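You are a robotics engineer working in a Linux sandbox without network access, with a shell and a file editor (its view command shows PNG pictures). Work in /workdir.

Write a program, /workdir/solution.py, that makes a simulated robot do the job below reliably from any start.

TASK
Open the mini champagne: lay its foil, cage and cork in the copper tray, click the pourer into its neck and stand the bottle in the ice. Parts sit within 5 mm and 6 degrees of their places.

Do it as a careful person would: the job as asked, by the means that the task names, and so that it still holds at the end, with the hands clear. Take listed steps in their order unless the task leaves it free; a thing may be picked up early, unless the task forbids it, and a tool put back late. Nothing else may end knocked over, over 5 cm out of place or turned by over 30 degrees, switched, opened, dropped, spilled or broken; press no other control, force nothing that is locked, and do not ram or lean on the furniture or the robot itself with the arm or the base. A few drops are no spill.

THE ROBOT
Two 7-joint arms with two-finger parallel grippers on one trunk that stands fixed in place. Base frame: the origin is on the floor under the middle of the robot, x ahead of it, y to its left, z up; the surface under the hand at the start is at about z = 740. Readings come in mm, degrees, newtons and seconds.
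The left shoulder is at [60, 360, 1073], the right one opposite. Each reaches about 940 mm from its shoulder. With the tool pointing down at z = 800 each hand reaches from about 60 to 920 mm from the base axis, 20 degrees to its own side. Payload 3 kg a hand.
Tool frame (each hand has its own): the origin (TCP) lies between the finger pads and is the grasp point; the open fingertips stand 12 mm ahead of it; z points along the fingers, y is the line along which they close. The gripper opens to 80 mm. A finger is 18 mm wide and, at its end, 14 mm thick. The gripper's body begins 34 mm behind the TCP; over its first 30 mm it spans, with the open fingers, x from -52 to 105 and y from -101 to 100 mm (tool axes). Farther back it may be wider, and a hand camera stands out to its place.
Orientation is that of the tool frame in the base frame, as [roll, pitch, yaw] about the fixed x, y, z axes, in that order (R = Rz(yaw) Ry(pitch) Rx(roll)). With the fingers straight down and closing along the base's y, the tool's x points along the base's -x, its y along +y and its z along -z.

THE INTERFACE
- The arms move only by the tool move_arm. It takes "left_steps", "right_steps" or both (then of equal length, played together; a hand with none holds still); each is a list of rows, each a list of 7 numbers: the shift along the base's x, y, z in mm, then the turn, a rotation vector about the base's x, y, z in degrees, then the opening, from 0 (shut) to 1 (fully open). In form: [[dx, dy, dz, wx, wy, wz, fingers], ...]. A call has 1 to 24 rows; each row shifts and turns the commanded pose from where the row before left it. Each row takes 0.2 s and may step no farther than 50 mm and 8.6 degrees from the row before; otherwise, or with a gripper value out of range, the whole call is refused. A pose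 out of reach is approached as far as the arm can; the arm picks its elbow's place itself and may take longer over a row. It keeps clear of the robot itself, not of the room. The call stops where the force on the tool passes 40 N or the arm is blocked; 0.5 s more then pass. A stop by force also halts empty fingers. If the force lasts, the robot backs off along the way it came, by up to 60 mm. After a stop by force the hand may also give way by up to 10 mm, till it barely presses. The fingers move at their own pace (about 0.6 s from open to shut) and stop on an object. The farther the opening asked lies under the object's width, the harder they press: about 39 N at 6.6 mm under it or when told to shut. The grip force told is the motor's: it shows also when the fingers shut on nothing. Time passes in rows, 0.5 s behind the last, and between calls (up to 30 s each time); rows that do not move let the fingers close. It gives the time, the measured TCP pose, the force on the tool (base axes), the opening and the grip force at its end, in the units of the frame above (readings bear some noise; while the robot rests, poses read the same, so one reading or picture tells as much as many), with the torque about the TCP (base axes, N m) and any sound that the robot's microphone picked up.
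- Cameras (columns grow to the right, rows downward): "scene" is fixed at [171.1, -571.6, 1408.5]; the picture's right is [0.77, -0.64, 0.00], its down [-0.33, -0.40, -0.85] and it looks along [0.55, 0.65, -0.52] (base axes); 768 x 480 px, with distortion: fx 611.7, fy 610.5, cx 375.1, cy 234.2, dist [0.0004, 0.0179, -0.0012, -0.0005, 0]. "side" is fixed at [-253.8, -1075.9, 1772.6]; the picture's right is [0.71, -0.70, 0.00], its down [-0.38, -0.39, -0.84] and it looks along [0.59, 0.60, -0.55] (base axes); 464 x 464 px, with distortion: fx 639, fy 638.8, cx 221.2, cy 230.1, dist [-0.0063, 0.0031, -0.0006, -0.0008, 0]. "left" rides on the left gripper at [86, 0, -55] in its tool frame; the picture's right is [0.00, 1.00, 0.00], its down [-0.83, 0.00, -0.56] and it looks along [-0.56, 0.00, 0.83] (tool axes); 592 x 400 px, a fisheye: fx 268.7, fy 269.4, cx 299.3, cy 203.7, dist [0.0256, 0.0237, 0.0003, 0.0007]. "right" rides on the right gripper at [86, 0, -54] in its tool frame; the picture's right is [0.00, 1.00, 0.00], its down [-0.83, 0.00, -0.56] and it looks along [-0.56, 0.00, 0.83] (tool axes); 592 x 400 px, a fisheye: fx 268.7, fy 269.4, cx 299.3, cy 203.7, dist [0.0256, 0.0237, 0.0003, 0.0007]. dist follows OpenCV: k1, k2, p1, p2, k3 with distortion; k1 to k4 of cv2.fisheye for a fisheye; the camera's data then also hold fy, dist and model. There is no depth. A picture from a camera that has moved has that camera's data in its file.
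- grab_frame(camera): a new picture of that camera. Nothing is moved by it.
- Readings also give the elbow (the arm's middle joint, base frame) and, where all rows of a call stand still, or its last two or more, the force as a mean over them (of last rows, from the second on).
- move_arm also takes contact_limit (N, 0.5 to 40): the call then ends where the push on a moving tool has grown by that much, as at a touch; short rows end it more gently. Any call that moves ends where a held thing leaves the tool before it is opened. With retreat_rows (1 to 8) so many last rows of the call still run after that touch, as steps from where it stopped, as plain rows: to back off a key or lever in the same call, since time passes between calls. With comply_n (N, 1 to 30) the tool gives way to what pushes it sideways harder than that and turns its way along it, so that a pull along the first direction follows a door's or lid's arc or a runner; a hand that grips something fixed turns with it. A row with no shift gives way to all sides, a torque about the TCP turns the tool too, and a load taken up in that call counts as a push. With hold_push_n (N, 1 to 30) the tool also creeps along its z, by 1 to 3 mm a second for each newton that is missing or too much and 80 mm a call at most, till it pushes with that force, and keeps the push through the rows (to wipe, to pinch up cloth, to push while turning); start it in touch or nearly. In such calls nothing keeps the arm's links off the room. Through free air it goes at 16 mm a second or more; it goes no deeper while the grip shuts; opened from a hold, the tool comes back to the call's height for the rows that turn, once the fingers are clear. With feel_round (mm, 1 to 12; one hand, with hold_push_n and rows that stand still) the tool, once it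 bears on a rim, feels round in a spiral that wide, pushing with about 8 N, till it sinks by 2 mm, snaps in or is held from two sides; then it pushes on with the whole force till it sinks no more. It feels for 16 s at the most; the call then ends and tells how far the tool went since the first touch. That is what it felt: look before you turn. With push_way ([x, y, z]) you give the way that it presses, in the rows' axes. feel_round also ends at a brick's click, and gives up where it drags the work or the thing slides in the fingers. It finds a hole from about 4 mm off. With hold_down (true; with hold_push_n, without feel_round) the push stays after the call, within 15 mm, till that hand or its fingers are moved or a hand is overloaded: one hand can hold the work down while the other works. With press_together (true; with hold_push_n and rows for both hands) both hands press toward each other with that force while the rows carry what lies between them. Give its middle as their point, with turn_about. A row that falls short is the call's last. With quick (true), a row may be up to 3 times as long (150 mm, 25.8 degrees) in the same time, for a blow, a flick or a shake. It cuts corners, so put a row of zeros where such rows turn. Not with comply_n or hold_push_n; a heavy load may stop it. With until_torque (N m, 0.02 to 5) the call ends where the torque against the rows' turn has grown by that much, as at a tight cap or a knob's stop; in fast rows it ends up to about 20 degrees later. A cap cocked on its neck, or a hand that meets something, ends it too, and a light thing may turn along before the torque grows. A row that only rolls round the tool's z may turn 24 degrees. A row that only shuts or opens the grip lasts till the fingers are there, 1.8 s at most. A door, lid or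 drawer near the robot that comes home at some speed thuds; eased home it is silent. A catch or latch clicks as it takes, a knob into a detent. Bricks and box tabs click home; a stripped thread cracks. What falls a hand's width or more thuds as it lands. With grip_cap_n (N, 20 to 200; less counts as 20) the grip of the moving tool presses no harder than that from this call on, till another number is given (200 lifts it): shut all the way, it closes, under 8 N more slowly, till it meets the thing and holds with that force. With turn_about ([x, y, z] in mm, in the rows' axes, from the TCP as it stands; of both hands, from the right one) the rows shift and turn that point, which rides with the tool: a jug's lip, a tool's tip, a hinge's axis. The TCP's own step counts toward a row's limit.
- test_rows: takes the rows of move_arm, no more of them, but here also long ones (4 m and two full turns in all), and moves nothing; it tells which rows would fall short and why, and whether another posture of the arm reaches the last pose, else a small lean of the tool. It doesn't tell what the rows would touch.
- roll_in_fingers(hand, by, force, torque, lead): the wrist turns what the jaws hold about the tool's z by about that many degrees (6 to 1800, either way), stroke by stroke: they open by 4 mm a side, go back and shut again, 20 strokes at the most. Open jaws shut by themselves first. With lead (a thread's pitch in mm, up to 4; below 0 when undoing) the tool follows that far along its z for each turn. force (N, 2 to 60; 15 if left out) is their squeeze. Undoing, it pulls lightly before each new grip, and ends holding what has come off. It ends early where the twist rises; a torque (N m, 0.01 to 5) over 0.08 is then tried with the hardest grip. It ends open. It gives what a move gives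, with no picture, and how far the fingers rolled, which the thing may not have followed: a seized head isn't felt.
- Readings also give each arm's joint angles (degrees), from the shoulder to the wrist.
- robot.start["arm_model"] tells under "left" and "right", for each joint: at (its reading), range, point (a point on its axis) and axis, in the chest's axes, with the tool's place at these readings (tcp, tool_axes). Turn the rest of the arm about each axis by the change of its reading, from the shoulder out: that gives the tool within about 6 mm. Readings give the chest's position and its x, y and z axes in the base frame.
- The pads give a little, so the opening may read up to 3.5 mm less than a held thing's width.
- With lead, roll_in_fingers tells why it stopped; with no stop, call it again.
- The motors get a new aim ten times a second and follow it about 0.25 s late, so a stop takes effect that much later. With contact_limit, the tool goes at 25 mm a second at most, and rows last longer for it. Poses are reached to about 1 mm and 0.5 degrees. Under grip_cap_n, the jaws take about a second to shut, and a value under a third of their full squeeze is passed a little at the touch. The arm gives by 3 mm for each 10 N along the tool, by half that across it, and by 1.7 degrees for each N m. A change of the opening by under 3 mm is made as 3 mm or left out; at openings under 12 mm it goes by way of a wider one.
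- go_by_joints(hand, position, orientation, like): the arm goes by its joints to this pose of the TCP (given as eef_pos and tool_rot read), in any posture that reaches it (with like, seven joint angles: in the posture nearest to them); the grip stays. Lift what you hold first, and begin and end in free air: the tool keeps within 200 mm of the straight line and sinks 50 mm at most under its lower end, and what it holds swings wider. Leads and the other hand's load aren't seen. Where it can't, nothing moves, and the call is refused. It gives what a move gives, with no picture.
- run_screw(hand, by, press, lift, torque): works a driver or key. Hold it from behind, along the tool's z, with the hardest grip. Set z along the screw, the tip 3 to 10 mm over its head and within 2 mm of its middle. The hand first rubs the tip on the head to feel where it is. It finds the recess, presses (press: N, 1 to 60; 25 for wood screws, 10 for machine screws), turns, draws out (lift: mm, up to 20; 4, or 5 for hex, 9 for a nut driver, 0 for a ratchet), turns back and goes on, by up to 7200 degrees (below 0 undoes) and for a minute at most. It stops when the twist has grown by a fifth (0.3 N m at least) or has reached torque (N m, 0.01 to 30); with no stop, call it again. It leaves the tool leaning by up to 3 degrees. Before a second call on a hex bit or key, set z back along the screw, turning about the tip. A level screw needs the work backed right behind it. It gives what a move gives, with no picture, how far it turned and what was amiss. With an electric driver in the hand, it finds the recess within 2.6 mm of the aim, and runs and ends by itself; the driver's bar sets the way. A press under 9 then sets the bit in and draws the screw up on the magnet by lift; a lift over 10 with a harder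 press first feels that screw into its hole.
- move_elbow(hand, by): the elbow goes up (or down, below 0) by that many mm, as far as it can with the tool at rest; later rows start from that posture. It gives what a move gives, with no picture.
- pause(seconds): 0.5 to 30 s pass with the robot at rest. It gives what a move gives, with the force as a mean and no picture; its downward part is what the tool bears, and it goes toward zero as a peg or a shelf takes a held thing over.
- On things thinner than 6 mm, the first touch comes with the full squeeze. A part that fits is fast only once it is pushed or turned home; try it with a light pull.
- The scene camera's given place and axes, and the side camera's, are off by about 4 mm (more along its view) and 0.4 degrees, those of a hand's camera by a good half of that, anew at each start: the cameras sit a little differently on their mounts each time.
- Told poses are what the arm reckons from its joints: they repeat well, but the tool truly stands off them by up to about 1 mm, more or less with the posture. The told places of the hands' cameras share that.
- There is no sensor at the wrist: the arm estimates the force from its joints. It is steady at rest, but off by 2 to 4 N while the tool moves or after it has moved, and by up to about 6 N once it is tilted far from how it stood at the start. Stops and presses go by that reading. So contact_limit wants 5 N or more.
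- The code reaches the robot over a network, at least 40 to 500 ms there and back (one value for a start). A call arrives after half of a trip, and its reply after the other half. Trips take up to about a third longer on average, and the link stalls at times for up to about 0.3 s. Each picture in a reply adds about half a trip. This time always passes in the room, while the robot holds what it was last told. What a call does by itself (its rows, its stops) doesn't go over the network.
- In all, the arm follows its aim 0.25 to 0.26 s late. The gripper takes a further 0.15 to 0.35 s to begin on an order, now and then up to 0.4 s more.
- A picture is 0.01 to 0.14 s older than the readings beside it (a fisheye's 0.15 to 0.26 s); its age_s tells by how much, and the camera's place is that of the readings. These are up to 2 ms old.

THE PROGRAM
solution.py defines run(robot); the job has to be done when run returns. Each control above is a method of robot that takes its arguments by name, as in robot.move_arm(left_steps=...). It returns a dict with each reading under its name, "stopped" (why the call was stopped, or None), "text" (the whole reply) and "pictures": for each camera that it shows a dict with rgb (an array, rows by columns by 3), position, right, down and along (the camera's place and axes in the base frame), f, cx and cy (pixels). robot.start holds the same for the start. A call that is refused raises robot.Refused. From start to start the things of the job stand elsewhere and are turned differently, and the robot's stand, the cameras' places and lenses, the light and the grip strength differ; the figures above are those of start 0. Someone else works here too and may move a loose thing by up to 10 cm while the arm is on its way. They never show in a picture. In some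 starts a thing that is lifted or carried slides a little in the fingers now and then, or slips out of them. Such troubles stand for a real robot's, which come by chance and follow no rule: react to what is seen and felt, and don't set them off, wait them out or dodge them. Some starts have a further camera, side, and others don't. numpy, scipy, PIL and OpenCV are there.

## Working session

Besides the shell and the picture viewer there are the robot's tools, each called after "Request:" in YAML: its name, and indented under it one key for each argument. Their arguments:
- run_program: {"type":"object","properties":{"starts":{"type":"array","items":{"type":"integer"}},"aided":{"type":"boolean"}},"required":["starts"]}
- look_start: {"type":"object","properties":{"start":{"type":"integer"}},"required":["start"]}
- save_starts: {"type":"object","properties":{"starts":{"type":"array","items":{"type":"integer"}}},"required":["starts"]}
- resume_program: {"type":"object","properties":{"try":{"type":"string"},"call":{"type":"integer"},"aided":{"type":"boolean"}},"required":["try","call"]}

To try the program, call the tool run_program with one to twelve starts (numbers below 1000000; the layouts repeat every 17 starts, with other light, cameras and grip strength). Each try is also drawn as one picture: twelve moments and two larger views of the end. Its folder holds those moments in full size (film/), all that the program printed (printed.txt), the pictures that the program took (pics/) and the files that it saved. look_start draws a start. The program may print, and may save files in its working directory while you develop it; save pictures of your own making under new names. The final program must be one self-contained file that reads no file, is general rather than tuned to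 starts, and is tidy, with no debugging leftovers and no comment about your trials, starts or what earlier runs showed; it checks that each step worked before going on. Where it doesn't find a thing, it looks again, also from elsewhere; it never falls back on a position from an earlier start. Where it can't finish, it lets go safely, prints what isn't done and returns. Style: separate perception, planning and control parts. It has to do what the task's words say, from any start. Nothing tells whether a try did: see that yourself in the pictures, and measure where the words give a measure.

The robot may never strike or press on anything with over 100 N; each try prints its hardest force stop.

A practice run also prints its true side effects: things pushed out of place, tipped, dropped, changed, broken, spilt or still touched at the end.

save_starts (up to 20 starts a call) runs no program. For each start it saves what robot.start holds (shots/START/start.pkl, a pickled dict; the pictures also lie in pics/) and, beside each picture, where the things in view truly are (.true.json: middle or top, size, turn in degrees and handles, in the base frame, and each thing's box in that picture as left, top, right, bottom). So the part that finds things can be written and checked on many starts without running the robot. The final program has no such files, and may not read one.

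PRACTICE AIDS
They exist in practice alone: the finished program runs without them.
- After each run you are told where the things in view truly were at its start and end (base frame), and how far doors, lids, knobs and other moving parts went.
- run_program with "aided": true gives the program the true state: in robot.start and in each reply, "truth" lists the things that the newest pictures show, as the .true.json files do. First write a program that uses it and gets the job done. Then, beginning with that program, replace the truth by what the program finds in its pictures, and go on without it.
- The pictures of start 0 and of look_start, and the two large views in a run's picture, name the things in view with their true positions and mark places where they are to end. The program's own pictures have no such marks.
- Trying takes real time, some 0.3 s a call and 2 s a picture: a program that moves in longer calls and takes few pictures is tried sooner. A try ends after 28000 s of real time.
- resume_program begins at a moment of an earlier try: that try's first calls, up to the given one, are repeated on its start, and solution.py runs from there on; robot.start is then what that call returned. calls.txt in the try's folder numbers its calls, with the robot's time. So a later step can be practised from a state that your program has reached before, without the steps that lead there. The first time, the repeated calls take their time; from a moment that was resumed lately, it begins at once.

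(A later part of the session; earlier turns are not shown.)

View /workdir/runs/065_start189/film.png

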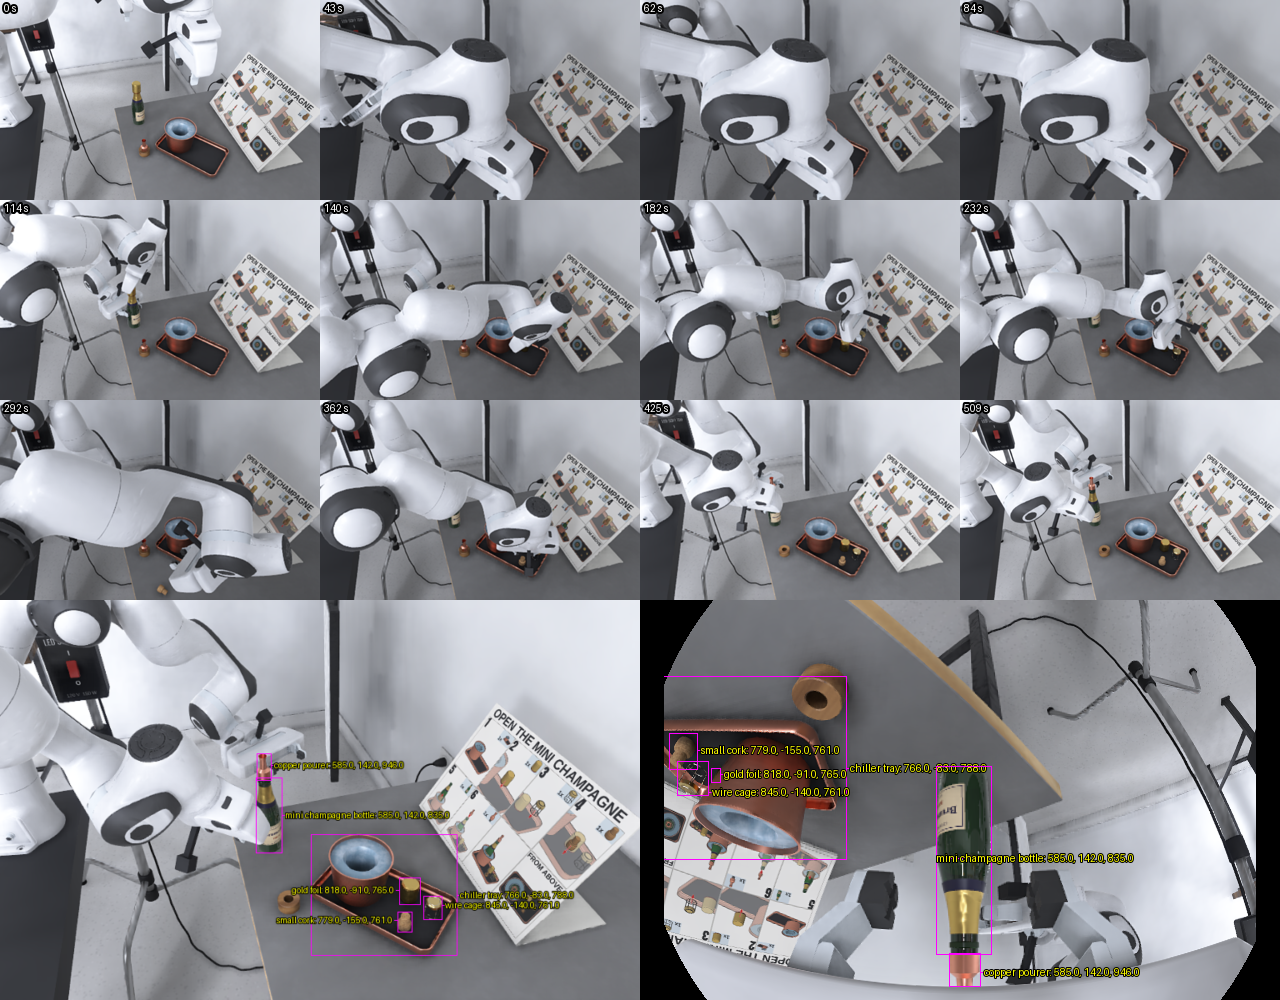

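View /workdir/runs/065_start191/film.png

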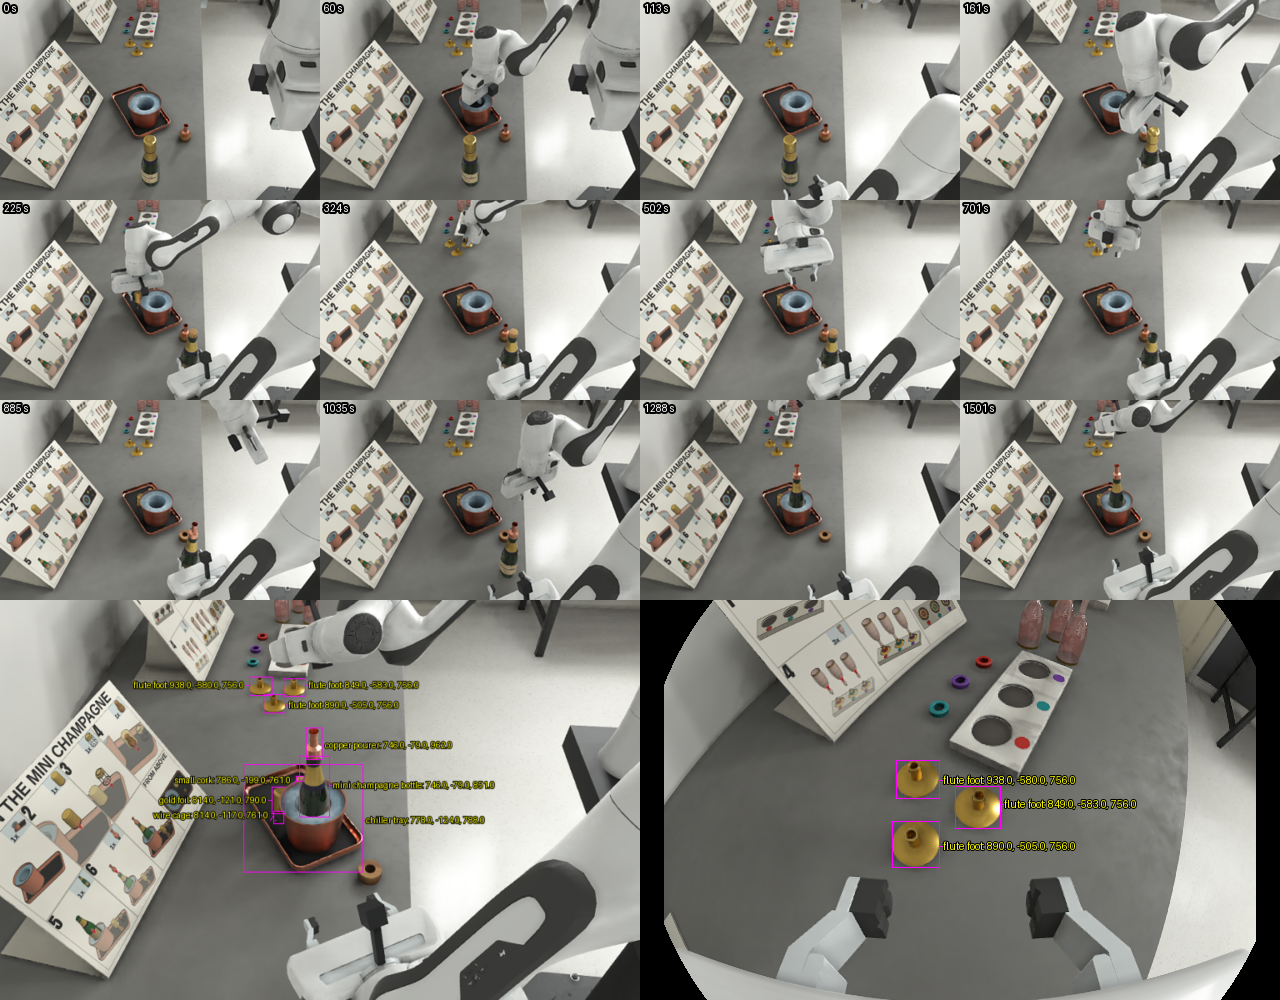

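```bash
cd /workdir; ls runs/065_start189/pics | tail -14; echo; ls runs/065_start191/pics | grep png | tr '\n' ' ' | cut -c1-1800; echo; sed -n 40,130p runs/065_start191/calls.txt | awk '{printf "%s:%s:%s ", $1,$2,substr($4,1,4)}'; cat dev/tail.py; cat dev/mkres.py
```

```text
206_right.json
206_right.png
215_right.json
215_right.png
229_right.json
229_right.png
238_right.json
238_right.png
243_right.json
243_right.png
258_right.json
258_right.png
263_right.json
263_right.png

000_left.png 000_right.png 000_scene.png 000_side.png 002_left.png 004_right.png 007_left.png 009_right.png 013_right.png 019_right.png 031_right.png 035_right.png 046_right.png 058_left.png 084_right.png 120_right.png 125_right.png 133_right.png 136_right.png 142_right.png 148_right.png 151_right.png 156_right.png 159_right.png 163_right.png 166_right.png 199_right.png 204_right.png 210_right.png 218_right.png 224_right.png 227_right.png 235_right.png 244_right.png 249_right.png 254_right.png 259_right.png 263_right.png 267_right.png 272_right.png 276_right.png 280_right.png 290_right.png 302_right.png 308_right.png 313_right.png 327_right.png 331_right.png 340_right.png 346_right.png 354_right.png 362_right.png 381_right.png 386_right.png 392_right.png 397_right.png 402_right.png 407_right.png 412_right.png 415_right.png 420_right.png 425_right.png 430_right.png 435_right.png 439_right.png 442_right.png 446_right.png 451_right.png 457_right.png 462_right.png 466_right.png 470_right.png 476_right.png 481_right.png 486_right.png 491_right.png 499_right.png 505_right.png 519_right.png 522_right.png 526_right.png 534_right.png 537_right.png 547_right.png 550_right.png 555_right.png 560_right.png 565_right.png 570_right.png 576_right.png 581_right.png 586_right.png 591_right.png 596_right.png 601_right.png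 606_right.png 612_right.png 617_right.png 622_right.png 627_right.png 632_right.png 637_right.png 642_right.png 648_right.png 653_right.png 658_right.png 661_right.png 666_right.png 672_right.png 677_right.png 682_right.png 687_right.png 692_right.png 695_right.png 700_right.png 

40:106.6:go_b 41:109.3:go_b 42:111.5:move 43:112.8:paus 44:113.2:grab 45:114.8:move 46:118.9:move 47:120.8:move 48:121.8:move 49:124.9:move 50:126.7:move 51:127.9:move 52:128.9:move 53:130.0:move 54:135.6:move 55:137.8:move 56:139.3:move 57:141.2:move 58:142.3:move 59:143.7:move 60:144.9:move 61:152.7:move 62:153.7:move 63:157.9:move 64:159.3:paus 65:159.6:grab 66:161.1:move 67:163.9:move 68:166.1:move 69:167.1:move 70:168.4:move 71:171.3:move 72:174.0:move 73:175.5:move 74:177.0:move 75:178.1:move 76:179.8:move 77:181.4:move 78:183.5:move 79:184.8:move 80:186.2:move 81:187.7:move 82:188.9:move 83:190.4:move 84:191.7:move 85:193.0:move 86:194.2:move 87:195.5:move 88:196.7:move 89:198.0:move 90:199.3:move 91:200.7:move 92:202.1:move 93:203.2:move 94:206.9:move 95:208.2:paus 96:208.6:grab 97:209.8:move 98:213.5:move 99:214.8:paus 100:215.1:grab 101:219.5:move 102:222.7:move 103:224.9:move 104:226.4:move 105:228.3:move 106:229.7:paus 107:230.1:grab 108:234.2:move 109:235.7:paus 110:236.0:grab 111:239.8:move 112:244.5:go_b 113:246.0:move 114:247.3:paus 115:247.7:grab 116:250.6:move 117:254.3:go_b 118:255.5:move 119:256.8:paus 120:257.2:grab 121:261.7:move 122:263.0:paus 123:263.4:grab 124:271.9:go_b 125:273.7:move 126:275.0:paus 127:275.3:grab 128:282.1:move 129:283.5:paus 130:283.9:grab 

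# ---- dev tail (not part of the final program)
import time as _t, pickle as _pk, traceback as _tb
np.set_printoptions(precision=1, suppress=True, linewidth=200)
_NAMES = {'chiller tray': 'tray', 'mini champagne bottle': 'bottle', 'gold foil': 'foil', 'wire cage': 'cage', 'small cork': 'cork', 'copper pourer': 'pourer', 'bottle leaflet': 'leaflet'}
_S = dict(n=0, pics=0, truth={}, job=None, t0=_t.process_time(), log=open('log.txt', 'w'), snaps=[])
def _log(*a):
    print(*a, file=_S['log'], flush=True)
def _desc(t):
    h = bearing(t.axes[:, 1]) - 90
    return f"{t.at} h{wrap(h):.0f} t{np.degrees(np.arctan2(t.z @ towards(h), -t.z[2])):.0f} l{np.degrees(np.arcsin(t.axes[2, 1])):.0f}"
def _truth(r):
    for t in r.get('truth') or []:
        _S['truth'][_NAMES.get(t['name'], t['name'])] = t
_S['last'] = {}
def _watch(r):
    job = _S['job']
    for t in r.get('truth') or []:
        if t['name'] not in _NAMES: continue
        n = _NAMES[t['name']]; c = np.array(t['centre'], float)
        if n in ('foil', 'cage', 'cork') and any(p.name == n for p in job.scene.bases): continue
        hands = [h for h in (job.left, job.right) if h.load and h.load.shape.name == n and h.holding]
        if not hands and n == 'pourer' and job.right.load and job.right.load.shape.name == 'bottle': hands = [job.right]
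        if hands: key = (hands[0].side, id(hands[0].load)); v = hands[0].tool.local(c)
        else: key = None; v = c
        old = _S['last'].get(n)
        if old and old[0] == key and np.linalg.norm(v - old[1]) < 2: continue
        if old and old[0] == key: _log(f"    !! {n} {'SLID in ' + key[0] if key else 'MOVED'} by {v - old[1]} now {c} yaw {t.get('yaw')} tilt {t.get('tilt')}")
        _S['last'][n] = key, v
_call = Rig.call
def _c(self, control, **a):
    _S['n'] += 1
    try: r = _call(self, control, **a)
    except Setback as e: _log('  REFUSED', control, e); raise
    _watch(self.reading)
    if control != 'pause':
        side = a.get('hand') or ('left' if 'left_steps' in a else 'right'); R = self.reading; h = getattr(_S['job'], side)
        opts = {k: v for k, v in a.items() if k not in ('left_steps', 'right_steps', 'hand', 'position', 'orientation', 'like', 'push_way')}
        _log(f"  #{_S['n']} {R['time']:.0f}s {side[0]} {'J' if 'hand' in a else len(a[side + '_steps'])} {opts or ''} {_desc(h.tool)} F{h.read('force')} w{h.width}/{h.read('grip_force'):.0f} q{h.joints.round().astype(int)}",
             f"dq{np.abs(h.joints - a['like']).max():.0f}" if 'like' in a else '', r or '', *[l for l in R['text'].splitlines() if l.startswith('heard')])
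    return r
Rig.call = _c
def _p(self, camera):
    self.call('pause', seconds=0.5); _S['n'] += 1; _S['pics'] += 1
    r = self.robot.grab_frame(camera=camera); _S['truth'] = {}; _truth(r); job = _S['job']; h = getattr(job, camera); sc = job.scene
    _log(f"  #{_S['n']} picture {_S['pics']} {camera}")
    def P(p): return (np.array(p.at), np.array(p.axes))
    _S['snaps'].append(dict(n=_S['n'], side=camera, reading={k: v for k, v in self.reading.items() if k != 'pictures'}, mount=P(h.mount_error), truth=dict(_S['truth']),
        poses={k.name: P(v) for k, v in sc.poses.items()}, bases={k.name: v.name for k, v in sc.bases.items()}, bare=sc.bare.astype(np.int8),
        load=h.load and (h.load.shape.name, P(h.load.held)), picture={k: v for k, v in r['pictures'][camera].items()}))
    return r['pictures'][camera]
Rig.picture = _p
def _err(thing, pose):
    t = _S['truth'].get('pourer' if thing is STAND else thing.name)
    if not t or thing is LEAFLET: return ''
    mid = pose.at if thing in (TRAY, STAND) else pose.at + pose.z * {'bottle': 190}.get(thing.name, getattr(thing, 'length', 0)) / 2
    return f"ERR {mid - t['centre']} yaw {wrap(pose.yaw - t['yaw']):.1f} tilt {angle_between(pose.z, UP):.1f}/{t.get('tilt')}"
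def _wrap(cls, name, show):
    f = getattr(cls, name)
    def g(self, *a, **k):
        t = _t.process_time()
        try: r = f(self, *a, **k)
        except (NoWay, Setback) as e: _log(f'    {name} raised {e!r} ({_t.process_time() - t:.1f}s)'); raise
        _log(f'    {name}', show(self, r, *a), f'({_t.process_time() - t:.1f}s)'); return r
    setattr(cls, name, g)
def _seen(s, r, thing, *a): return f"{thing.name} {r} " + (f"{s.poses[thing].at} y{s.poses[thing].yaw:.1f} z{s.poses[thing].z} {_err(thing, s.poses[thing])}" if r else '')
_wrap(Scene, 'confirm', _seen); _wrap(Scene, 'find', _seen)
_wrap(Scene, 'label_is_clear', lambda s, r: r)
_wrap(Hand, 'lower', lambda s, r, *a: f'{r:.1f}')
_wrap(Scene, 'misplacement', lambda s, r, thing: f'{thing.name} {r:.1f} views {len(s.sightings.get(thing, []))}')
_wrap(Job, 'approach', lambda s, r, hand, thing, plan: f"{thing.name} cost {r.cost:.1f} pick {_desc(r.pick)} anchor {r.goal and r.goal.anchor and r.goal.anchor.name}")
_wrap(Job, 'carry', lambda s, r, *a: _desc(r))
_wrap(Planner, 'journey', lambda s, r, *a: [len(l) if isinstance(l, list) else 'J' for l in r])
_wrap(Planner, 'delivery', lambda s, r, *a: len(r[1]))
_init = Job.__init__
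def _i(self, robot): _S['job'] = self; _init(self, robot); _truth(robot.start)
Job.__init__ = _i
_run = run
def run(robot):
    try: _run(robot)
    except Exception: _log(_tb.format_exc()); print(_tb.format_exc()[-900:])
    _pk.dump(dict(snaps=_S['snaps'], start={k: v for k, v in robot.start.items() if k != 'pictures'}), open('snaps.pkl', 'wb'))
    print(f"calls {_S['n']} pictures {_S['pics']} cpu {_t.process_time() - _S['t0']:.0f}s time {_S['job'].rig.reading['time']:.0f}s")
import resource as _rs
_run2 = run
def run(robot):
    _run2(robot); print('rss', _rs.getrusage(_rs.RUSAGE_SELF).ru_maxrss // 1024)
def _tw(f, name):
    def g(pose, view):
        r = f(pose, view); t = _S['truth'].get('cage'); _log(f"    {name} {r} " + (f"err {wrap(pose.yaw + r - t['yaw']):.1f}" if t else '')); return r
    return g
held_cage_twist, standing_cage_twist = _tw(held_cage_twist, 'twist'), _tw(standing_cage_twist, 'twist standing')
_run3 = run
def run(robot):
    _run3(robot)
    if not robot.start.get('truth'): return
    T = {}
    for s in _S['snaps']: T.update(s['truth'])
    for t in robot.grab_frame(camera='scene').get('truth') or []: T[_NAMES.get(t['name'], t['name'])] = t
    tray = Pose(T['tray']['centre'], about(UP, T['tray']['yaw']))
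    out = [f"{p.name} {level_distance(tray.local(np.array(T[p.name]['centre'], float)), IN_TRAY[p].at):.1f}/z{T[p.name]['centre'][2]:.0f}/t{T[p.name].get('tilt')}" for p in (*PARTS, BOTTLE) if p.name in T]
    line = 'SCORE ' + ' '.join(out) + ' yaws ' + ' '.join(f"{wrap(T[n]['yaw'] - T['tray']['yaw']):.0f}" for n in ('cage', 'bottle') if n in T) + f" pourer z{T['pourer']['centre'][2]:.0f}"
    print(line); _log(line)
_gu = Job.give_up
def _g(self): _log(_tb.format_exc()); _gu(self)
Job.give_up = _g
# mkres.py run start snap body.py : writes dev/yr.py, which restores the program's state before that picture and then runs body(job)
exec(open('lib.py').read())
import base64,zlib
run,st,i=map(int,sys.argv[1:4]); D=rundata((run,st)); d=D['snaps'][i-1]
mounts={s['side']:s['mount'] for s in D['snaps'][2:]}
state=dict(poses=d['poses'],bases=d['bases'],bare=d['bare'],mounts=mounts,load=d['load'],arm={k:D['start'][k] for k in ('arm_model','chest position','chest axes')})
blob=base64.b85encode(zlib.compress(pickle.dumps(state))).decode()
open('yr.py','w').write(f'''
import base64, zlib
_STATE = _pk.loads(zlib.decompress(base64.b85decode({blob!r})))
_SH = {{t.name: t for t in (TRAY, LEAFLET, STAND, BOTTLE, FOIL, CAGE, CORK, POURER)}}
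def _restore(job):
    sc = job.scene
    sc.poses = {{_SH[k]: Pose(*v) for k, v in _STATE['poses'].items()}}; sc.bases = {{_SH[k]: _SH[v] for k, v in _STATE['bases'].items()}}; sc.bare = _STATE['bare'].astype(float)
    for side, m in _STATE['mounts'].items(): getattr(job, side).mount_error = Pose(*m)
    if job.left.holding: job.left.opening = 0; job.left.load = Load(sc.shape(BOTTLE), job.left.tool.inverse() @ sc.pose(BOTTLE), BODY_GRIP)
    if _STATE['load']: job.right.opening = 0; job.right.load = Load(_SH[_STATE['load'][0]], Pose(*_STATE['load'][1]), GRIPS[_SH[_STATE['load'][0]]])
_steps = Job.steps
'''+open(sys.argv[4]).read())
print('resume at call',d['n'])
```

```bash
cd /workdir; cat src/e_control.py; cat mont.py; cat dev/lib.py
```

```text
# ======================================================================================
# Control
# ======================================================================================

MOST_ROWS = 24
STILL = np.zeros(6)
TOUCH = 7.0     # the force that tells of a touch, safely above the noise of a moving arm


class Setback(Exception):
    """A step has not had its effect, but may be tried again."""


def shift_row(shift):
    return np.append(shift, np.zeros(3))


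def roll_pitch_yaw(axes):
    yaw = bearing(axes[:, 0])
    rest = about(UP, -yaw) @ axes
    roll, pitch = np.degrees([np.arctan2(-rest[1, 2], rest[1, 1]), np.arctan2(-rest[2, 0], rest[0, 0])])
    return [float(roll), float(pitch), float(yaw)]


class Rig:
    """The link to the robot, with its latest readings and the sounds that it has picked up."""

    def __init__(self, robot):
        self.robot, self.reading, self.sounds = robot, robot.start, ''

    def call(self, control, **arguments):
        """Runs a control and returns why it was stopped, if it was."""
        try:
            self.reading = getattr(self.robot, control)(**arguments)
        except self.robot.Refused as refusal:
            raise Setback(f'{control} was refused: {refusal}') from refusal
        self.sounds += ' '.join(line for line in self.reading['text'].splitlines() if line.startswith('heard'))
        return self.reading['stopped']

    def picture(self, camera):
        self.call('pause', seconds=0.5)     # pictures are older than the poses told with them
        return self.robot.grab_frame(camera=camera)['pictures'][camera]


class Hand:
    """Drives one arm with its gripper and camera."""

    def __init__(self, rig, side):
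        self.rig, self.side = rig, side
        self.arm = Arm(rig.robot.start, side)
        self.opening = self.width   # as asked of the fingers
        self.load = None
        self.mount_error = Pose()

    def read(self, name):
        return np.array(self.rig.reading[f'{self.side}_{name}'], float)

    @property
    def tool(self):
        return Pose(self.read('eef_pos'), Rotation.from_euler('xyz', self.read('tool_rot'), degrees=True).as_matrix())

    @property
    def joints(self):
        return self.read('joint angles')

    @property
    def width(self):
        return float(self.read('width'))

    @property
    def holding(self):
        return self.read('grip_force') > 1 and self.width > 8

    def solids(self):
        return self.arm.solids(self.joints, self.width)

    def calibrate(self):
        self.open(FULL_OPENING)
        picture = self.rig.picture(self.side)
        self.mount_error = calibrate_camera(picture, self.tool)

    def look(self):
        picture = self.rig.picture(self.side)
        return View(picture, self.mount_error, hand_solids(self.tool, self.width))

    def play(self, steps, **options):
        rows = [[*map(float, step), min(self.opening / FULL_OPENING, 1.0)] for step in steps]
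        return self.rig.call('move_arm', **{f'{self.side}_steps': rows}, **options)

    def set_fingers(self, opening, **options):
        """Asks for an opening, and waits till the fingers are there or have come to rest on something."""
        self.opening, before = opening, np.inf
        for _ in range(4):
            self.play([STILL], **options)
            if min(abs(self.width - opening), abs(self.width - before)) < 0.7:
                break
            before = self.width

    def grip_lightly(self, width):
        """Seeks the opening at which the fingers just hold. They make no small steps, so each try starts from wider."""
        opening = width - 0.6
        for _ in range(10):
            self.set_fingers(opening + 8)
            self.set_fingers(opening)
            force = self.read('grip_force')
            if 2 < force < 7.5:
                break
            opening += 0.3 if force > 2 else -0.4

    def open(self, width):
        self.load = None
        if abs(width - self.opening) > 1:
            self.set_fingers(width)

    def follow(self, path, **options):
        """Runs along a path, and returns why it was stopped, if it was."""
        while path:
            path = sweep(self.tool, path[0]) + path[1:]
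            poses, path = join([self.tool] + path[:MOST_ROWS]), path[MOST_ROWS:]
            if len(poses) > 1 and (stopped := self.play(np.hstack(poses[:-1].step_to(poses[1:])), **options)):
                return stopped
            if not self.tool.near(poses[-1], 12, 4):
                return 'the pose is out of reach'

    def move(self, path):
        if stopped := self.follow(path):
            self.arm.shunned.append(self.joints)
            raise Setback(f'the {self.side} arm was stopped: {stopped}')

    def move_to(self, goal, step=ROW_SHIFT):
        self.move(sweep(self.tool, goal, shift=step))

    def settle(self, goal):
        """Moves to a pose in free air as closely as the arm can."""
        for _ in range(2):
            if not self.tool.near(goal, 1, 0.7):
                self.move_to(goal, 15)

    def feel_to(self, goal, step=5.0, force=TOUCH):
        """Moves slowly towards a pose, and tells whether a touch ended the move."""
        return bool(self.follow(sweep(self.tool, goal, shift=step), contact_limit=force))

    def swing(self, posture):
        tool = self.arm.forward(posture)[0]
        self.arm.shunned.append(posture)    # unless the arm gets there
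        if stopped := self.rig.call('go_by_joints', hand=self.side, position=tool.at.tolist(),
                                    orientation=roll_pitch_yaw(tool.axes), like=posture.tolist()):
            raise Setback(f'the {self.side} arm was stopped: {stopped}')
        self.arm.shunned.pop()

    def leave(self, grip):
        """Opens, and backs off from what the fingers held."""
        self.open(grip.opening)
        raised = self.tool.shifted(grip.slide_off * UP)
        self.move(sweep(self.tool, raised, shift=6) + sweep(raised, backed(self.tool, grip.standoff), shift=12))

    def loosen(self):
        """Pulls straight up in short steps, and tells whether what the fingers hold came off its seat."""
        pops = self.rig.sounds.count('pop')
        for step in range(8):
            if self.play([shift_row(1.5 * UP)] * 2) or not self.holding:
                break
            if self.rig.sounds.count('pop') > pops or (step > 1 and self.read('force')[2] > -TOUCH):
                return True
        return False

    def lift(self, goal):
        """Pulls straight up to a pose, slowly at first, and tells whether the load came along."""
        for _ in range(3):      # a light grip may be told as lost while it still holds
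            slow = self.tool.shifted(UP * min(goal.at[2] - self.tool.at[2], 30))
            stopped = self.follow(sweep(self.tool, slow, shift=3) + sweep(slow, goal, shift=10))
            free = self.holding and self.read('force')[2] > -15
            if not (stopped and free):
                return free
        return False

    def lower(self, release):
        """Lowers the load till it bears on something, and tells how far above the release that is."""
        slow = release.shifted((most_slide(self.load.shape) + 2) * UP)
        if self.tool.at[2] < slow.at[2] + 1 or not self.feel_to(slow):
            before = np.inf
            while self.tool.at[2] < before - 1.5:    # an early touch counts once it repeats
                before = self.tool.at[2]
                if not self.feel_to(release.shifted(-1.2 * UP), 1.2, 5) or self.tool.at[2] < release.at[2] + 3:
                    break
        return self.tool.at[2] - release.at[2]

    def set_down(self, release):
        start, early = self.tool, self.lower(release)
        if early > most_slide(self.load.shape):
            self.move_to(start, 10)
            raise Setback(f'the {self.load.shape.name} met something on its way down')
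        return early

    def press_home(self):
        """Pushes down, harder each time, and tells whether a click was heard."""
        self.rig.sounds = ''
        for force in (14, 21, 26, 30):
            self.play([STILL] * 10, hold_push_n=force, push_way=[0, 0, -1])
            if 'snap' in self.rig.sounds:
                break
        self.ease()
        return 'snap' in self.rig.sounds

    def feel_round(self):
        """Feels for a hole under the load, which bears on its rim, and tells whether the load sank in."""
        height = self.tool.at[2]
        self.play([STILL] * 10, hold_push_n=8, push_way=[0, 0, -1], feel_round=6)
        self.ease()
        return self.tool.at[2] < height - 6

    def ease(self):
        """Raises the arm's aim until the tool no longer presses down."""
        for _ in range(8):
            push = self.read('force')[2]
            if push < 3:
                break
            self.play([shift_row(UP * min(0.4 * push, 4)), STILL, STILL])
import sys
from PIL import Image, ImageDraw
def mont(files, out, cols=3, scale=1.0, labels=None):
    ims=[Image.open(f).convert('RGB') if isinstance(f,str) else f for f in files]
    ims=[i.resize((int(i.width*scale),int(i.height*scale)), Image.LANCZOS) for i in ims]
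    w=max(i.width for i in ims); h=max(i.height for i in ims)
    rows=(len(ims)+cols-1)//cols
    M=Image.new('RGB',(w*cols,h*rows))
    for k,i in enumerate(ims):
        M.paste(i,((k%cols)*w,(k//cols)*h))
        lab = labels[k] if labels else (files[k][-30:] if isinstance(files[k],str) else str(k))
        ImageDraw.Draw(M).text(((k%cols)*w+3,(k//cols)*h+3),lab,fill=(255,0,255))
    M.save(out)
if __name__=='__main__':
    mont(sys.argv[4:], sys.argv[1], int(sys.argv[2]), float(sys.argv[3]))
# loads src/*.py as one namespace and adds drawing helpers
import sys,pickle,json,glob,time,os; sys.path.insert(0,'/workdir')
for _f in sorted(glob.glob('/workdir/src/*.py')): exec(compile(open(_f).read(),_f,'exec'))
from PIL import Image
from mont import mont
np.set_printoptions(precision=2,suppress=True,linewidth=200)
def start(s): return pickle.load(open(f'/workdir/shots/{s}/start.pkl','rb'))
def tool_of(st,h): return Pose(st[h+'_eef_pos'],Rotation.from_euler('xyz',st[h+'_tool_rot'],degrees=True).as_matrix())
def truth_of(s):
    T={}
    for c in ('right','left','scene','side'):
        try:
            for t in json.load(open(f'/workdir/shots/{s}/pics/000_{c}.true.json'))['things']: T[t['name']]=t
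        except FileNotFoundError: pass
    return T
def pic_of(png):
    d=json.load(open(png[:-4]+'.json')); d['rgb']=np.array(Image.open(png).convert('RGB')); return d
def draw(v,sets,s=3,crop=True,pad=20,base=None):
    im=cv2.resize((np.clip(v.image if base is None else base,0,1)*255).astype(np.uint8),None,fx=s,fy=s,interpolation=cv2.INTER_CUBIC); U=[]
    for P,col in zip(sets,[(0,255,0),(255,0,255),(0,255,255),(255,0,0),(255,255,0),(0,0,255)]*5):
        px=v.project(P); px=px[v.shows(P,px)]; uv=(px+.5)*s-.5; U.append(uv)
        for u in uv: cv2.circle(im,(int(round(u[0])),int(round(u[1]))),1,col,-1)
    U=np.concatenate(U)
    if crop and len(U): lo=np.maximum(U.min(0)-pad,0).astype(int); hi=(U.max(0)+pad).astype(int); im=im[lo[1]:hi[1],lo[0]:hi[0]]
    return Image.fromarray(im)
def outl(app,pose,v): return pose.place(app.outline(pose,v.eye)[0])
SHAPES={t.name:t for t in (TRAY,LEAFLET,STAND,BOTTLE,FOIL,CAGE,CORK,POURER)}
class Snap:
    """one picture of a run with the program's state before it"""
    def __init__(s,d,st):
        s.d=d; s.st=st; s.side=d['side']; r=d['reading']; s.tool=tool_of(r,s.side); s.width=r[s.side+'_width']; s.truth=d['truth']; s.n=d['n']
        o='left' if s.side=='right' else 'right'
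        s.other=Arm(st,o).solids(np.array(r[o+'_joint angles']),r[o+'_width'])
        s.view=View(d['picture'],Pose(*d['mount']),hand_solids(s.tool,s.width)).behind(s.other)
        s.held=d['load'] and Pose(*d['load'][1]); s.load=d['load'] and SHAPES[d['load'][0]]
    def scene(s):
        sc=Scene(); sc.poses={SHAPES[k]:Pose(*v) for k,v in s.d['poses'].items()}; sc.bases={SHAPES[k]:SHAPES[v] for k,v in s.d['bases'].items()}; sc.bare=s.d['bare'].astype(float); return sc
def rundir(n): return glob.glob(f'/workdir/runs/{n:03d}_*' if isinstance(n,int) else '/workdir/runs/%03d_start%d'%n)[0]
_RUNS={}
def rundata(n):
    if n not in _RUNS:
        if len(_RUNS)>2: _RUNS.clear()
        _RUNS[n]=pickle.load(open(rundir(n)+'/snaps.pkl','rb'))
    return _RUNS[n]
def snap(n,i): d=rundata(n); return Snap(d['snaps'][i-1],d['start'])
def scatter(sets,xr,yr,title='',size=(620,420),lines=()):
    im=np.full((size[1],size[0],3),255,np.uint8)
    def px(x,y): return np.stack([(np.asarray(x)-xr[0])/(xr[1]-xr[0])*size[0],(yr[1]-np.asarray(y))/(yr[1]-yr[0])*size[1]],-1).astype(int)
    for ax,r in enumerate((xr,yr)):
        st=next(s for s in (.25,.5,1,2,5,10,20,50,100) if (r[1]-r[0])/s<17)
        for v in np.arange(np.ceil(r[0]/st)*st,r[1],st):
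            a,b=(px(v,yr[0]),px(v,yr[1])) if ax==0 else (px(xr[0],v),px(xr[1],v))
            cv2.line(im,tuple(map(int,a)),tuple(map(int,b)),(215,215,215) if v else (120,120,120),1); cv2.putText(im,f'{v:g}',(int(a[0])+2,int(a[1])-3),0,.38,(0,0,0))
    for (x,y),col in zip(sets,[(220,0,0),(0,0,220),(0,150,0),(200,120,0),(150,0,150),(0,160,160)]*9):
        for u in px(x,y): cv2.circle(im,tuple(map(int,u)),1,col,-1 if len(x)<1500 else 0) if len(x)<1500 else (0<=u[0]<size[0] and 0<=u[1]<size[1] and im.__setitem__((u[1],u[0]),col))
    for x,y in lines: cv2.polylines(im,[px(x,y).astype(np.int32)],False,(0,0,0),1)
    cv2.putText(im,title,(60,14),0,.5,(0,0,0)); return Image.fromarray(im)
def all_snaps(runs):
    for run in runs:
        for i in range(3,len(rundata(run)['snaps'])+1): yield run,i,snap(run,i)
```

```bash
cd /workdir; R=runs/065_start191/pics; python mont.py view/a.png 3 0.8 $R/084_right.png $R/120_right.png $R/125_right.png $R/133_right.png $R/136_right.png $R/142_right.png $R/199_right.png $R/204_right.png $R/210_right.png; R=runs/065_start189/pics; python mont.py view/b.png 3 0.8 $R/215_right.png $R/229_right.png $R/238_right.png $R/243_right.png $R/258_right.png $R/263_right.png; cat src/c_see.py | sed -n 1,330p
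```

```text
# ======================================================================================
# Perception
# ======================================================================================

PAINTS = ('copper', 'cork', 'gold', 'foil', 'ice', 'glass', 'dark', 'light', 'busy', 'label', 'level')
METALS = ('copper', 'gold', 'foil')     # their brightness changes sharply at every crease
LENS_FIELD = 60.0       # half the angle of the lens's picture circle
MM_PER_DEGREE = 5 / 6   # a part's turn off its place is weighed against its shift as their tolerances are
RING = towards(np.arange(0.0, 360.0, 7.5))
HEADINGS = np.arange(0.0, 360.0, 10.0)
CELL = 10.0
AREA_X, AREA_Y = np.arange(150, 1100, CELL), np.arange(-700, 550, CELL)
AREA = lattice(AREA_X, AREA_Y, [TABLE])      # the part of the table's plane that the arms could reach


def ramp(value, zero, one):
    return np.clip((value - zero) / (one - zero), 0, 1)


def blurred(image, sigma):
    return cv2.GaussianBlur(image, (0, 0), sigma)


def sampled(image, pixels):
    return cv2.remap(image, pixels.astype(np.float32), None, cv2.INTER_LINEAR, borderMode=cv2.BORDER_REPLICATE)


def sort_colours(image):
    """How well each pixel of a white-balanced picture matches each paint."""
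    hue, saturation, value = cv2.split(cv2.cvtColor(blurred(image, 0.7), cv2.COLOR_RGB2HSV))

    def tint(middle, width, least):
        return ramp(np.abs(wrap(hue - middle)), 1.25 * width, 0.75 * width) * ramp(saturation, 0.6 * least, 1.2 * least)

    level = np.log(value + 0.02)
    dark = ramp(level, np.log(0.45), np.log(0.17))
    busy = ramp(blurred(np.abs(level - blurred(level, 2)), 4), 0.012, 0.035)
    label = tint(38, 16, 0.12) * ramp(saturation, 0.45, 0.35) * (1 - dark)
    cork = tint(28, 7, 0.32)
    gold = np.maximum(tint(44, 9, 0.3), 0.5 * cork)     # where gold mirrors copper it looks like cork
    foil = np.maximum(gold, tint(31, 11, 0.36))
    glass = np.maximum(tint(120, 45, 0.09), 0.7 * dark)
    return np.dstack([tint(11, 10, 0.24), cork, gold, foil, tint(208, 18, 0.1) * (1 - dark), glass, dark,
                      ramp(level, np.log(0.35), np.log(0.9)), busy, label, level / 2]).astype(np.float32)


class View:
    """A picture from a hand's fisheye camera. `blockers` are the solids that may hide things in it."""

    def __init__(self, picture, mount_error=Pose(), blockers=()):
        axes = np.array([picture[key] for key in ('right', 'down', 'along')], float).T
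        self.pose = Pose(picture['position'], Rotation.from_matrix(axes).as_matrix()) @ mount_error
        self.eye = self.pose.at
        self.focal = np.array([picture['f'], picture['fy']])
        self.centre = np.array([picture['cx'], picture['cy']])
        self.angles = np.linspace(0, np.pi, 1000)
        self.spans = self.angles * np.polyval([*picture['dist'][3::-1], 1], np.minimum(self.angles, 1.3) ** 2)
        image = np.asarray(picture['rgb'], np.float32) / 255
        self.size = np.array(image.shape[1::-1])
        middling = image[::4, ::4][np.abs(image[::4, ::4].mean(-1) - 0.55) < 0.33]
        self.image = image / np.median(middling / middling.mean(-1, keepdims=True), axis=0)
        self.paints = sort_colours(self.image)
        # One ray for each block of 4 x 4 pixels, and how far the camera sees along it.
        blocks = np.dstack(np.meshgrid(*[np.arange(1.5, n + 1, 4) for n in self.size], indexing='ij'))
        blocks = (blocks - self.centre) / self.focal
        angle = np.interp(np.linalg.norm(blocks, axis=-1, keepdims=True), self.spans, self.angles)
        self.rays = np.dstack([unit(blocks) * np.sin(angle), np.cos(angle)]) @ self.pose.axes.T
        self.sight = np.where(np.degrees(angle[..., 0]) < LENS_FIELD, np.inf, 0)
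        self.sight = self.behind(blockers).sight

    def behind(self, solids, blank=False):
        """This view with more solids in the way; with `blank`, their pixels show nothing at any distance."""
        view = copy(self)
        view.sight = self.sight.copy()
        for solid in solids:
            way, size = solid.pose.at - self.eye, np.linalg.norm(solid.half) + solid.pad
            aimed = (self.rays @ way > np.sqrt(max(way @ way - size * size, 0))) | (way @ way < size * size)
            entry = solid.entry(self.eye, self.rays[aimed])
            view.sight[aimed] = np.minimum(view.sight[aimed], np.where(blank & np.isfinite(entry), 0, entry))
        return view

    def project(self, points):
        local = self.pose.local(points)
        off = np.hypot(local[..., 0], local[..., 1]) + 1e-9
        span = np.interp(np.arctan2(off, local[..., 2]), self.angles, self.spans)
        return local[..., :2] * (span / off)[..., None] * self.focal + self.centre

    def index(self, pixels):
        return np.moveaxis(np.clip(np.rint(pixels), 0, self.size - 1).astype(int), -1, 0)

    def shows(self, points, pixels):
        u, v = self.index(pixels)
        inside = (np.minimum(u, v) > 2) & (u < self.size[0] - 3) & (v < self.size[1] - 3)
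        return inside & (np.linalg.norm(points - self.eye, axis=-1) < self.sight[u // 4, v // 4])

    def paint(self, pixels, paints):
        u, v = self.index(pixels)
        return self.paints[v, u, paints]

    def read(self, points, paints):
        """The match with the paints at these points (zero if hidden), and which points are in sight."""
        pixels = self.project(points)
        shown = self.shows(points, pixels)
        return self.paint(pixels, paints) * shown, shown


class Appearance:
    """What a thing looks like.

    `probes` gives points that should show their paint (marked 1) and points that should not (0);
    `outline` gives points on its edges, with the edge's direction, the outward direction and the paint.
    """

    def match(self, poses, views):
        """From 0 to 1: how well the views show the thing at each of these poses."""
        sums = np.zeros((2, len(poses), 2))
        for view in views:
            points, paints, wanted = self.probes(poses, view.eye)
            shares = np.stack([wanted / wanted.sum(), (1 - wanted) / (1 - wanted).sum()], 1)
            sums += np.array(view.read(points, paints)) @ shares
        inside, outside = (sums[0] / np.maximum(sums[1], (0.5, 0.2))).T
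        return inside - outside

    def share_shown(self, pose, view):
        points, paints, wanted = self.probes(pose[None], view.eye)
        return view.read(points, paints)[1][0, wanted > 0].mean()

    def search(self, poses, views, step, swing=0.0):
        """The best matching pose near any of the given ones, and its match."""
        poses = poses[np.argsort(-self.match(poses, views))[:12]]
        moves = lattice((0, -1, 1), (0, -1, 1), (0, -1, 1) if swing else (0,))
        for scale in (0.6, 0.4, 0.25, 0.15):
            pivots = poses.place(self.pivot[None])
            near = Pose(pivots + moves * (step, step, 0) * scale, about(UP, moves[:, 2] * swing * scale))
            near = near @ poses[:, None].shifted(-pivots)
            values = self.match(near.flat(), views).reshape(len(poses), -1)
            poses = near[np.arange(len(poses)), values.argmax(1)]
        return poses[values.max(1).argmax()], values.max()

    def fit(self, pose, views, spread, frame=np.eye(3), blurs=(5, 2.5, 1.2, 0.8)):
        """The pose whose outline lies on the edges in the views, and the share of it that found an edge.

        `spread` tells how far the pose may be off, in shifts along and turns about the axes of `frame`.
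        """
        pivot = pose.place(self.pivot[None])[0]
        stiffness, change = np.asarray(spread, float) ** -2, np.zeros(6)

        def posed(by):
            return Pose(pivot + by[..., :3] @ frame.T, turn(by[..., 3:] @ frame.T)) @ pose.shifted(-pivot)

        for blur in blurs:
            offsets = np.arange(-3 * blur - 4, 3 * blur + 4.1, 0.5)
            variants = posed(change + np.vstack([np.zeros(6), 0.1 * np.eye(6)]))
            edges = [self.edges(variants, view, offsets, blur) for view in views]
            slopes, strength, extent, crease = map(np.concatenate, zip(*edges))
            step = np.zeros(6)
            for _ in range(12):
                weights = strength * np.exp(-0.5 * ((offsets - (slopes @ step)[:, None]) / blur) ** 2)
                mass = weights.sum(1)
                trust, aim = extent * mass / (mass + 0.6), weights @ offsets / (mass + 1e-9)
                pull = slopes.T * trust / (blur * blur * max(len(mass) / 60, 1))
                step = np.linalg.solve(pull @ slopes + np.diag(stiffness), pull @ aim - stiffness * change)
            change += step
        expected = extent @ (1 - 0.55 * crease)     # creases often do not show
        return posed(change), extent @ (mass > 0.3) / max(expected, 15)

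    def edges(self, variants, view, offsets, blur):
        """For each outline point: its motion by the variants, the edge strength across it, its length, if a crease."""
        points, along, outward, paints = self.outline(variants[0], view.eye)
        places = variants[0].place(points)
        pixels = view.project(places)
        shown = view.shows(places, pixels)
        if not shown.any():
            return np.zeros((0, 6)), np.zeros((0, len(offsets))), np.zeros(0), np.zeros(0)
        points, along, outward, paints, pixels = (a[shown] for a in (points, along, outward, paints, pixels))
        ahead, aside = (view.project(variants[0].place(points + 0.2 * way)) - pixels for way in (along, outward))
        across = unit(ahead)[:, ::-1] * (1, -1)
        across *= np.sign(np.sum(across * aside, 1, keepdims=True))
        slopes = np.sum((view.project(variants[1:].place(points)) - pixels) * across, -1).T / 0.1
        profile = pixels[:, None] + offsets[:, None] * across[:, None]
        gradient = gaussian_filter1d(sampled(view.image, profile), max(1.4, blur / 1.5), axis=1, order=1)
        contrast = np.linalg.norm(gradient, axis=2)
        inner, outer = (view.paint(profile + side * across[:, None], paints[:, None]) for side in (-2.2, 2.2))
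        crease = paints == PAINTS.index('level')
        strength = contrast * ramp(np.where(crease[:, None], np.abs(inner - outer), inner - outer), 0.05, 0.45)
        depth = np.linalg.norm(places[shown] - view.eye, axis=1)
        extent = np.linalg.norm(ahead, axis=1) * depth / (0.2 * view.focal[0])
        return slopes, (strength / (strength.max(1, keepdims=True) + 0.005)) ** 2, np.minimum(extent, 1), crease


def spread_over(weights, count):
    """Flat indices of so many cells of a grid, spread over it as the weights say."""
    rows = np.cumsum(weights.sum(1) + 1e-9)
    rows = np.searchsorted(rows / rows[-1], (np.arange(count) + 0.5) / count)
    columns = np.cumsum(weights[rows] + 1e-9, axis=1)
    shares = (np.arange(1, count + 1) * 0.618) % 1
    return rows * weights.shape[1] + np.argmax(columns > shares[:, None] * columns[:, -1:], axis=1)


class RoundAppearance(Appearance):
    """A turned shape."""
    INSIDE, OUTSIDE = 48, 30

    def __init__(self, shape):
        self.shape, self.pivot = shape, UP * shape.length / 2
        self.paints = np.array([PAINTS.index(paint) if paint else -1 for paint in shape.paints])

    def paint_at(self, heights):
        return self.paints[np.searchsorted(self.shape.heights, heights, 'right') - 1]

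    def solid_at(self, points, margin=0.0):
        radii = np.interp(points[..., 2], self.shape.heights, self.shape.radii, 0, 0)
        return (self.paint_at(points[..., 2]) >= 0) & (level_distance(points, 0) < radii - margin)

    @cache
    def marks_from(self, slant, distance):
        """Points on the shape and just beside it, with their paints, as seen from this far off its axis."""
        cell, reach = max(1.0, self.shape.length / 80), self.shape.length / 2 + self.shape.radius
        grid = [np.arange(-half, half, cell) for half in (1.2 * reach, 1.5 * self.shape.radius + 6, reach)]
        points = lattice(*grid).reshape(*map(len, grid), 3)[:, :, ::-1]
        points[..., :2] *= 1 - points[..., 2:] / distance
        points = points @ about(EY, slant).T + self.pivot
        solid = self.solid_at(points)
        covered = solid.any(-1)
        beyond, nearest = distance_transform_edt(~covered, return_indices=True)
        depth = solid.argmax(-1)[tuple(nearest)]
        marks = np.take_along_axis(points, depth[..., None, None], 2)[:, :, 0]
        paints = self.paint_at(marks[tuple(nearest)][..., 2])
        # Shiny surfaces, and glass most of all, show their own colour only where they face the camera.
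        facing = 1 / np.hypot(1, np.hypot(*np.gradient(blurred(depth.astype(float), 1))))
        telling = facing * np.where(np.isin(paints, [PAINTS.index('glass'), PAINTS.index('dark')]), 0.4, 1)
        zones = ((telling * (distance_transform_edt(covered) * cell > 2.5), self.INSIDE),
                 (np.abs(beyond * cell - 4.5) < cell, self.OUTSIDE))
        chosen = np.concatenate([spread_over(weights, count) for weights, count in zones])
        return marks.reshape(-1, 3)[chosen], paints.ravel()[chosen]

    def probes(self, poses, eye):
        sight = eye - poses.place(self.pivot[None])[:, 0]
        side = unit(np.cross(poses.z, sight))
        facing = Pose(poses.at, np.stack([np.cross(side, poses.z), side, poses.z], -1))
        slants = 10 * np.rint(angle_between(poses.z, unit(sight)) / 10)
        lengths = np.clip(np.rint(2 * np.linalg.norm(sight, axis=1) / self.shape.length) / 2, 1, 3)
        kinds, kind = np.unique(np.stack([slants, lengths * self.shape.length], 1), axis=0, return_inverse=True)
        marks, paints = map(np.array, zip(*[self.marks_from(*each) for each in kinds]))
        return facing.place(marks[kind]), paints[kind], np.repeat([1.0, 0.0], (self.INSIDE, self.OUTSIDE))

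    def outline(self, pose, eye):
        eye, shape, painted = pose.local(eye), self.shape, self.paints >= 0
        heights, radii = np.pad(shape.heights[painted], 1, 'edge'), np.pad(shape.radii[painted], 1)
        paints = np.pad(self.paints[painted][:-1], 1, 'edge')
        out, up = unit(np.stack([np.diff(heights), -np.diff(radii)], 1)).T
        limit = (out * radii[:-1] + up * (heights[:-1] - eye[2]))
        facing = np.outer(out, RING @ eye) > limit[:, None]
        edges = []
        for i in range(len(paints)):
            ends = [(radii[j], heights[j]) for j in (i, i + 1)]
            slant = np.subtract(*ends[::-1])
            if abs(limit[i]) < out[i] * np.hypot(*eye[:2]):
                spread = np.degrees(np.arccos(limit[i] / (out[i] * np.hypot(*eye[:2]))))
                count = int(np.linalg.norm(slant) // 2) + 1
                for way in towards(bearing(eye) + np.array([-spread, spread])):
                    for radius, height in ends[0] + np.outer((np.arange(count) + 0.5) / count, slant):
                        edges.append((way * radius + UP * height, unit(way * slant[0] + UP * slant[1]),
                                      way * out[i] + UP * up[i], paints[i]))
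            for (radius, height), other, sign in zip(ends, (i - 1, i + 1), (-1, 1)):
                if radius:
                    away, border = unit(sign * slant), ~facing[other] | (paints[other] != paints[i])
                    bend = out[i] * up[other] - up[i] * out[other]
                    creased = sign > 0 and bend > 0.22 and PAINTS[paints[i]] in METALS
                    for k in np.flatnonzero(facing[i] & (border | creased))[::2 if radius < 16 else 1]:
                        paint = paints[i] if border[k] else PAINTS.index('level')
                        edges.append((RING[k] * radius + UP * height, np.cross(UP, RING[k]),
                                      RING[k] * away[0] + UP * away[1], paint))
        points, along, outward, paints = map(np.array, zip(*edges))
        sights = unit(eye - points) * np.linspace(2, 1.2 * shape.length, 40)[:, None, None]
        behind = points + 1.5 * outward - sights
        merging = self.solid_at(behind) & (self.paint_at(behind[..., 2]) == paints)
        keep = ~(self.solid_at(points + sights, 0.3) | merging).any(0)
        # At its rim, glass mirrors what is behind it, and so looks slimmer than it is.
        points[(paints == PAINTS.index('glass')) & (level_distance(points, 0) > 22) & (points[:, 2] > 3), :2] *= 0.92
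        return points[keep], along[keep], outward[keep], paints[keep]


def edge(start, end, outward, paint, spacing):
    """Rows of point, direction, outward direction and paint along a straight edge."""
    start, end = np.array(start, float), np.array(end, float)
    count = max(int(np.linalg.norm(end - start) / spacing), 1)
    along, outward = unit(end - start), np.array(outward, float)
    return [(start + (end - start) * (i + 0.5) / count, along, outward, PAINTS.index(paint)) for i in range(count)]


class EdgedAppearance(Appearance):
    """A thing whose edges are the same from wherever it is seen."""

    def __init__(self, edges, pivot, margin, extra=()):
        self.edges_, self.pivot = tuple(map(np.array, zip(*edges))), np.array(pivot, float)
        self.marks = [(point + side * margin * outward, paint, side < 0)
                      for point, _, outward, paint in edges[::3] for side in (-1, 1)] + list(extra)

    def probes(self, poses, eye):
        points, paints, wanted = map(np.array, zip(*self.marks))
        return poses.place(points), paints, 1.0 * wanted

    def outline(self, pose, eye):
        return self.edges_


def pad_appearance(mount):
    """The dark pads of the fully open fingers, in the tool's frame."""
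    edges = []
    for side in (1, -1):
        for start, end, outward in (((8.8, 42, 9.9), (8.8, 48.6, 9.9), UP), ((8.8, 49.6, 8.9), (8.8, 49.6, -3.6), EY),
                                    ((6.8, 48.6, -5.2), (-7.8, 48.6, -5.2), EY),
                                    ((-8.8, 47.6, -5.2), (-8.8, 41.5, -5.2), -UP)):
            edges += edge(*np.array([start, end, outward]) * (1, side, 1), 'dark', 0.8)
    return EdgedAppearance(edges, mount, 1.0)


def calibrate_camera(picture, tool):
    """How a hand's camera sits off its told place, from where it sees the hand's own pads."""
    view = View(picture)
    pads = pad_appearance(tool.local(view.eye))
    guesses = tool @ Pose(lattice(*[np.arange(-10.0, 10.1)] * 3))
    points, _, outward, _ = pads.edges_
    inner, outer = (sampled(view.image, view.project(guesses.place(points + side * outward))).mean(-1) + 0.02
                    for side in (-0.9, 0.9))
    best = ramp(np.log(outer / inner), 0.05, 0.4).sum(1).argmax()
    seen, _ = pads.fit(guesses[best], [view], (3, 3, 3, 0.2, 0.2, 0.2), tool.axes, (2, 1.2, 0.8))
    return view.pose.inverse() @ tool @ seen.inverse() @ view.pose
```

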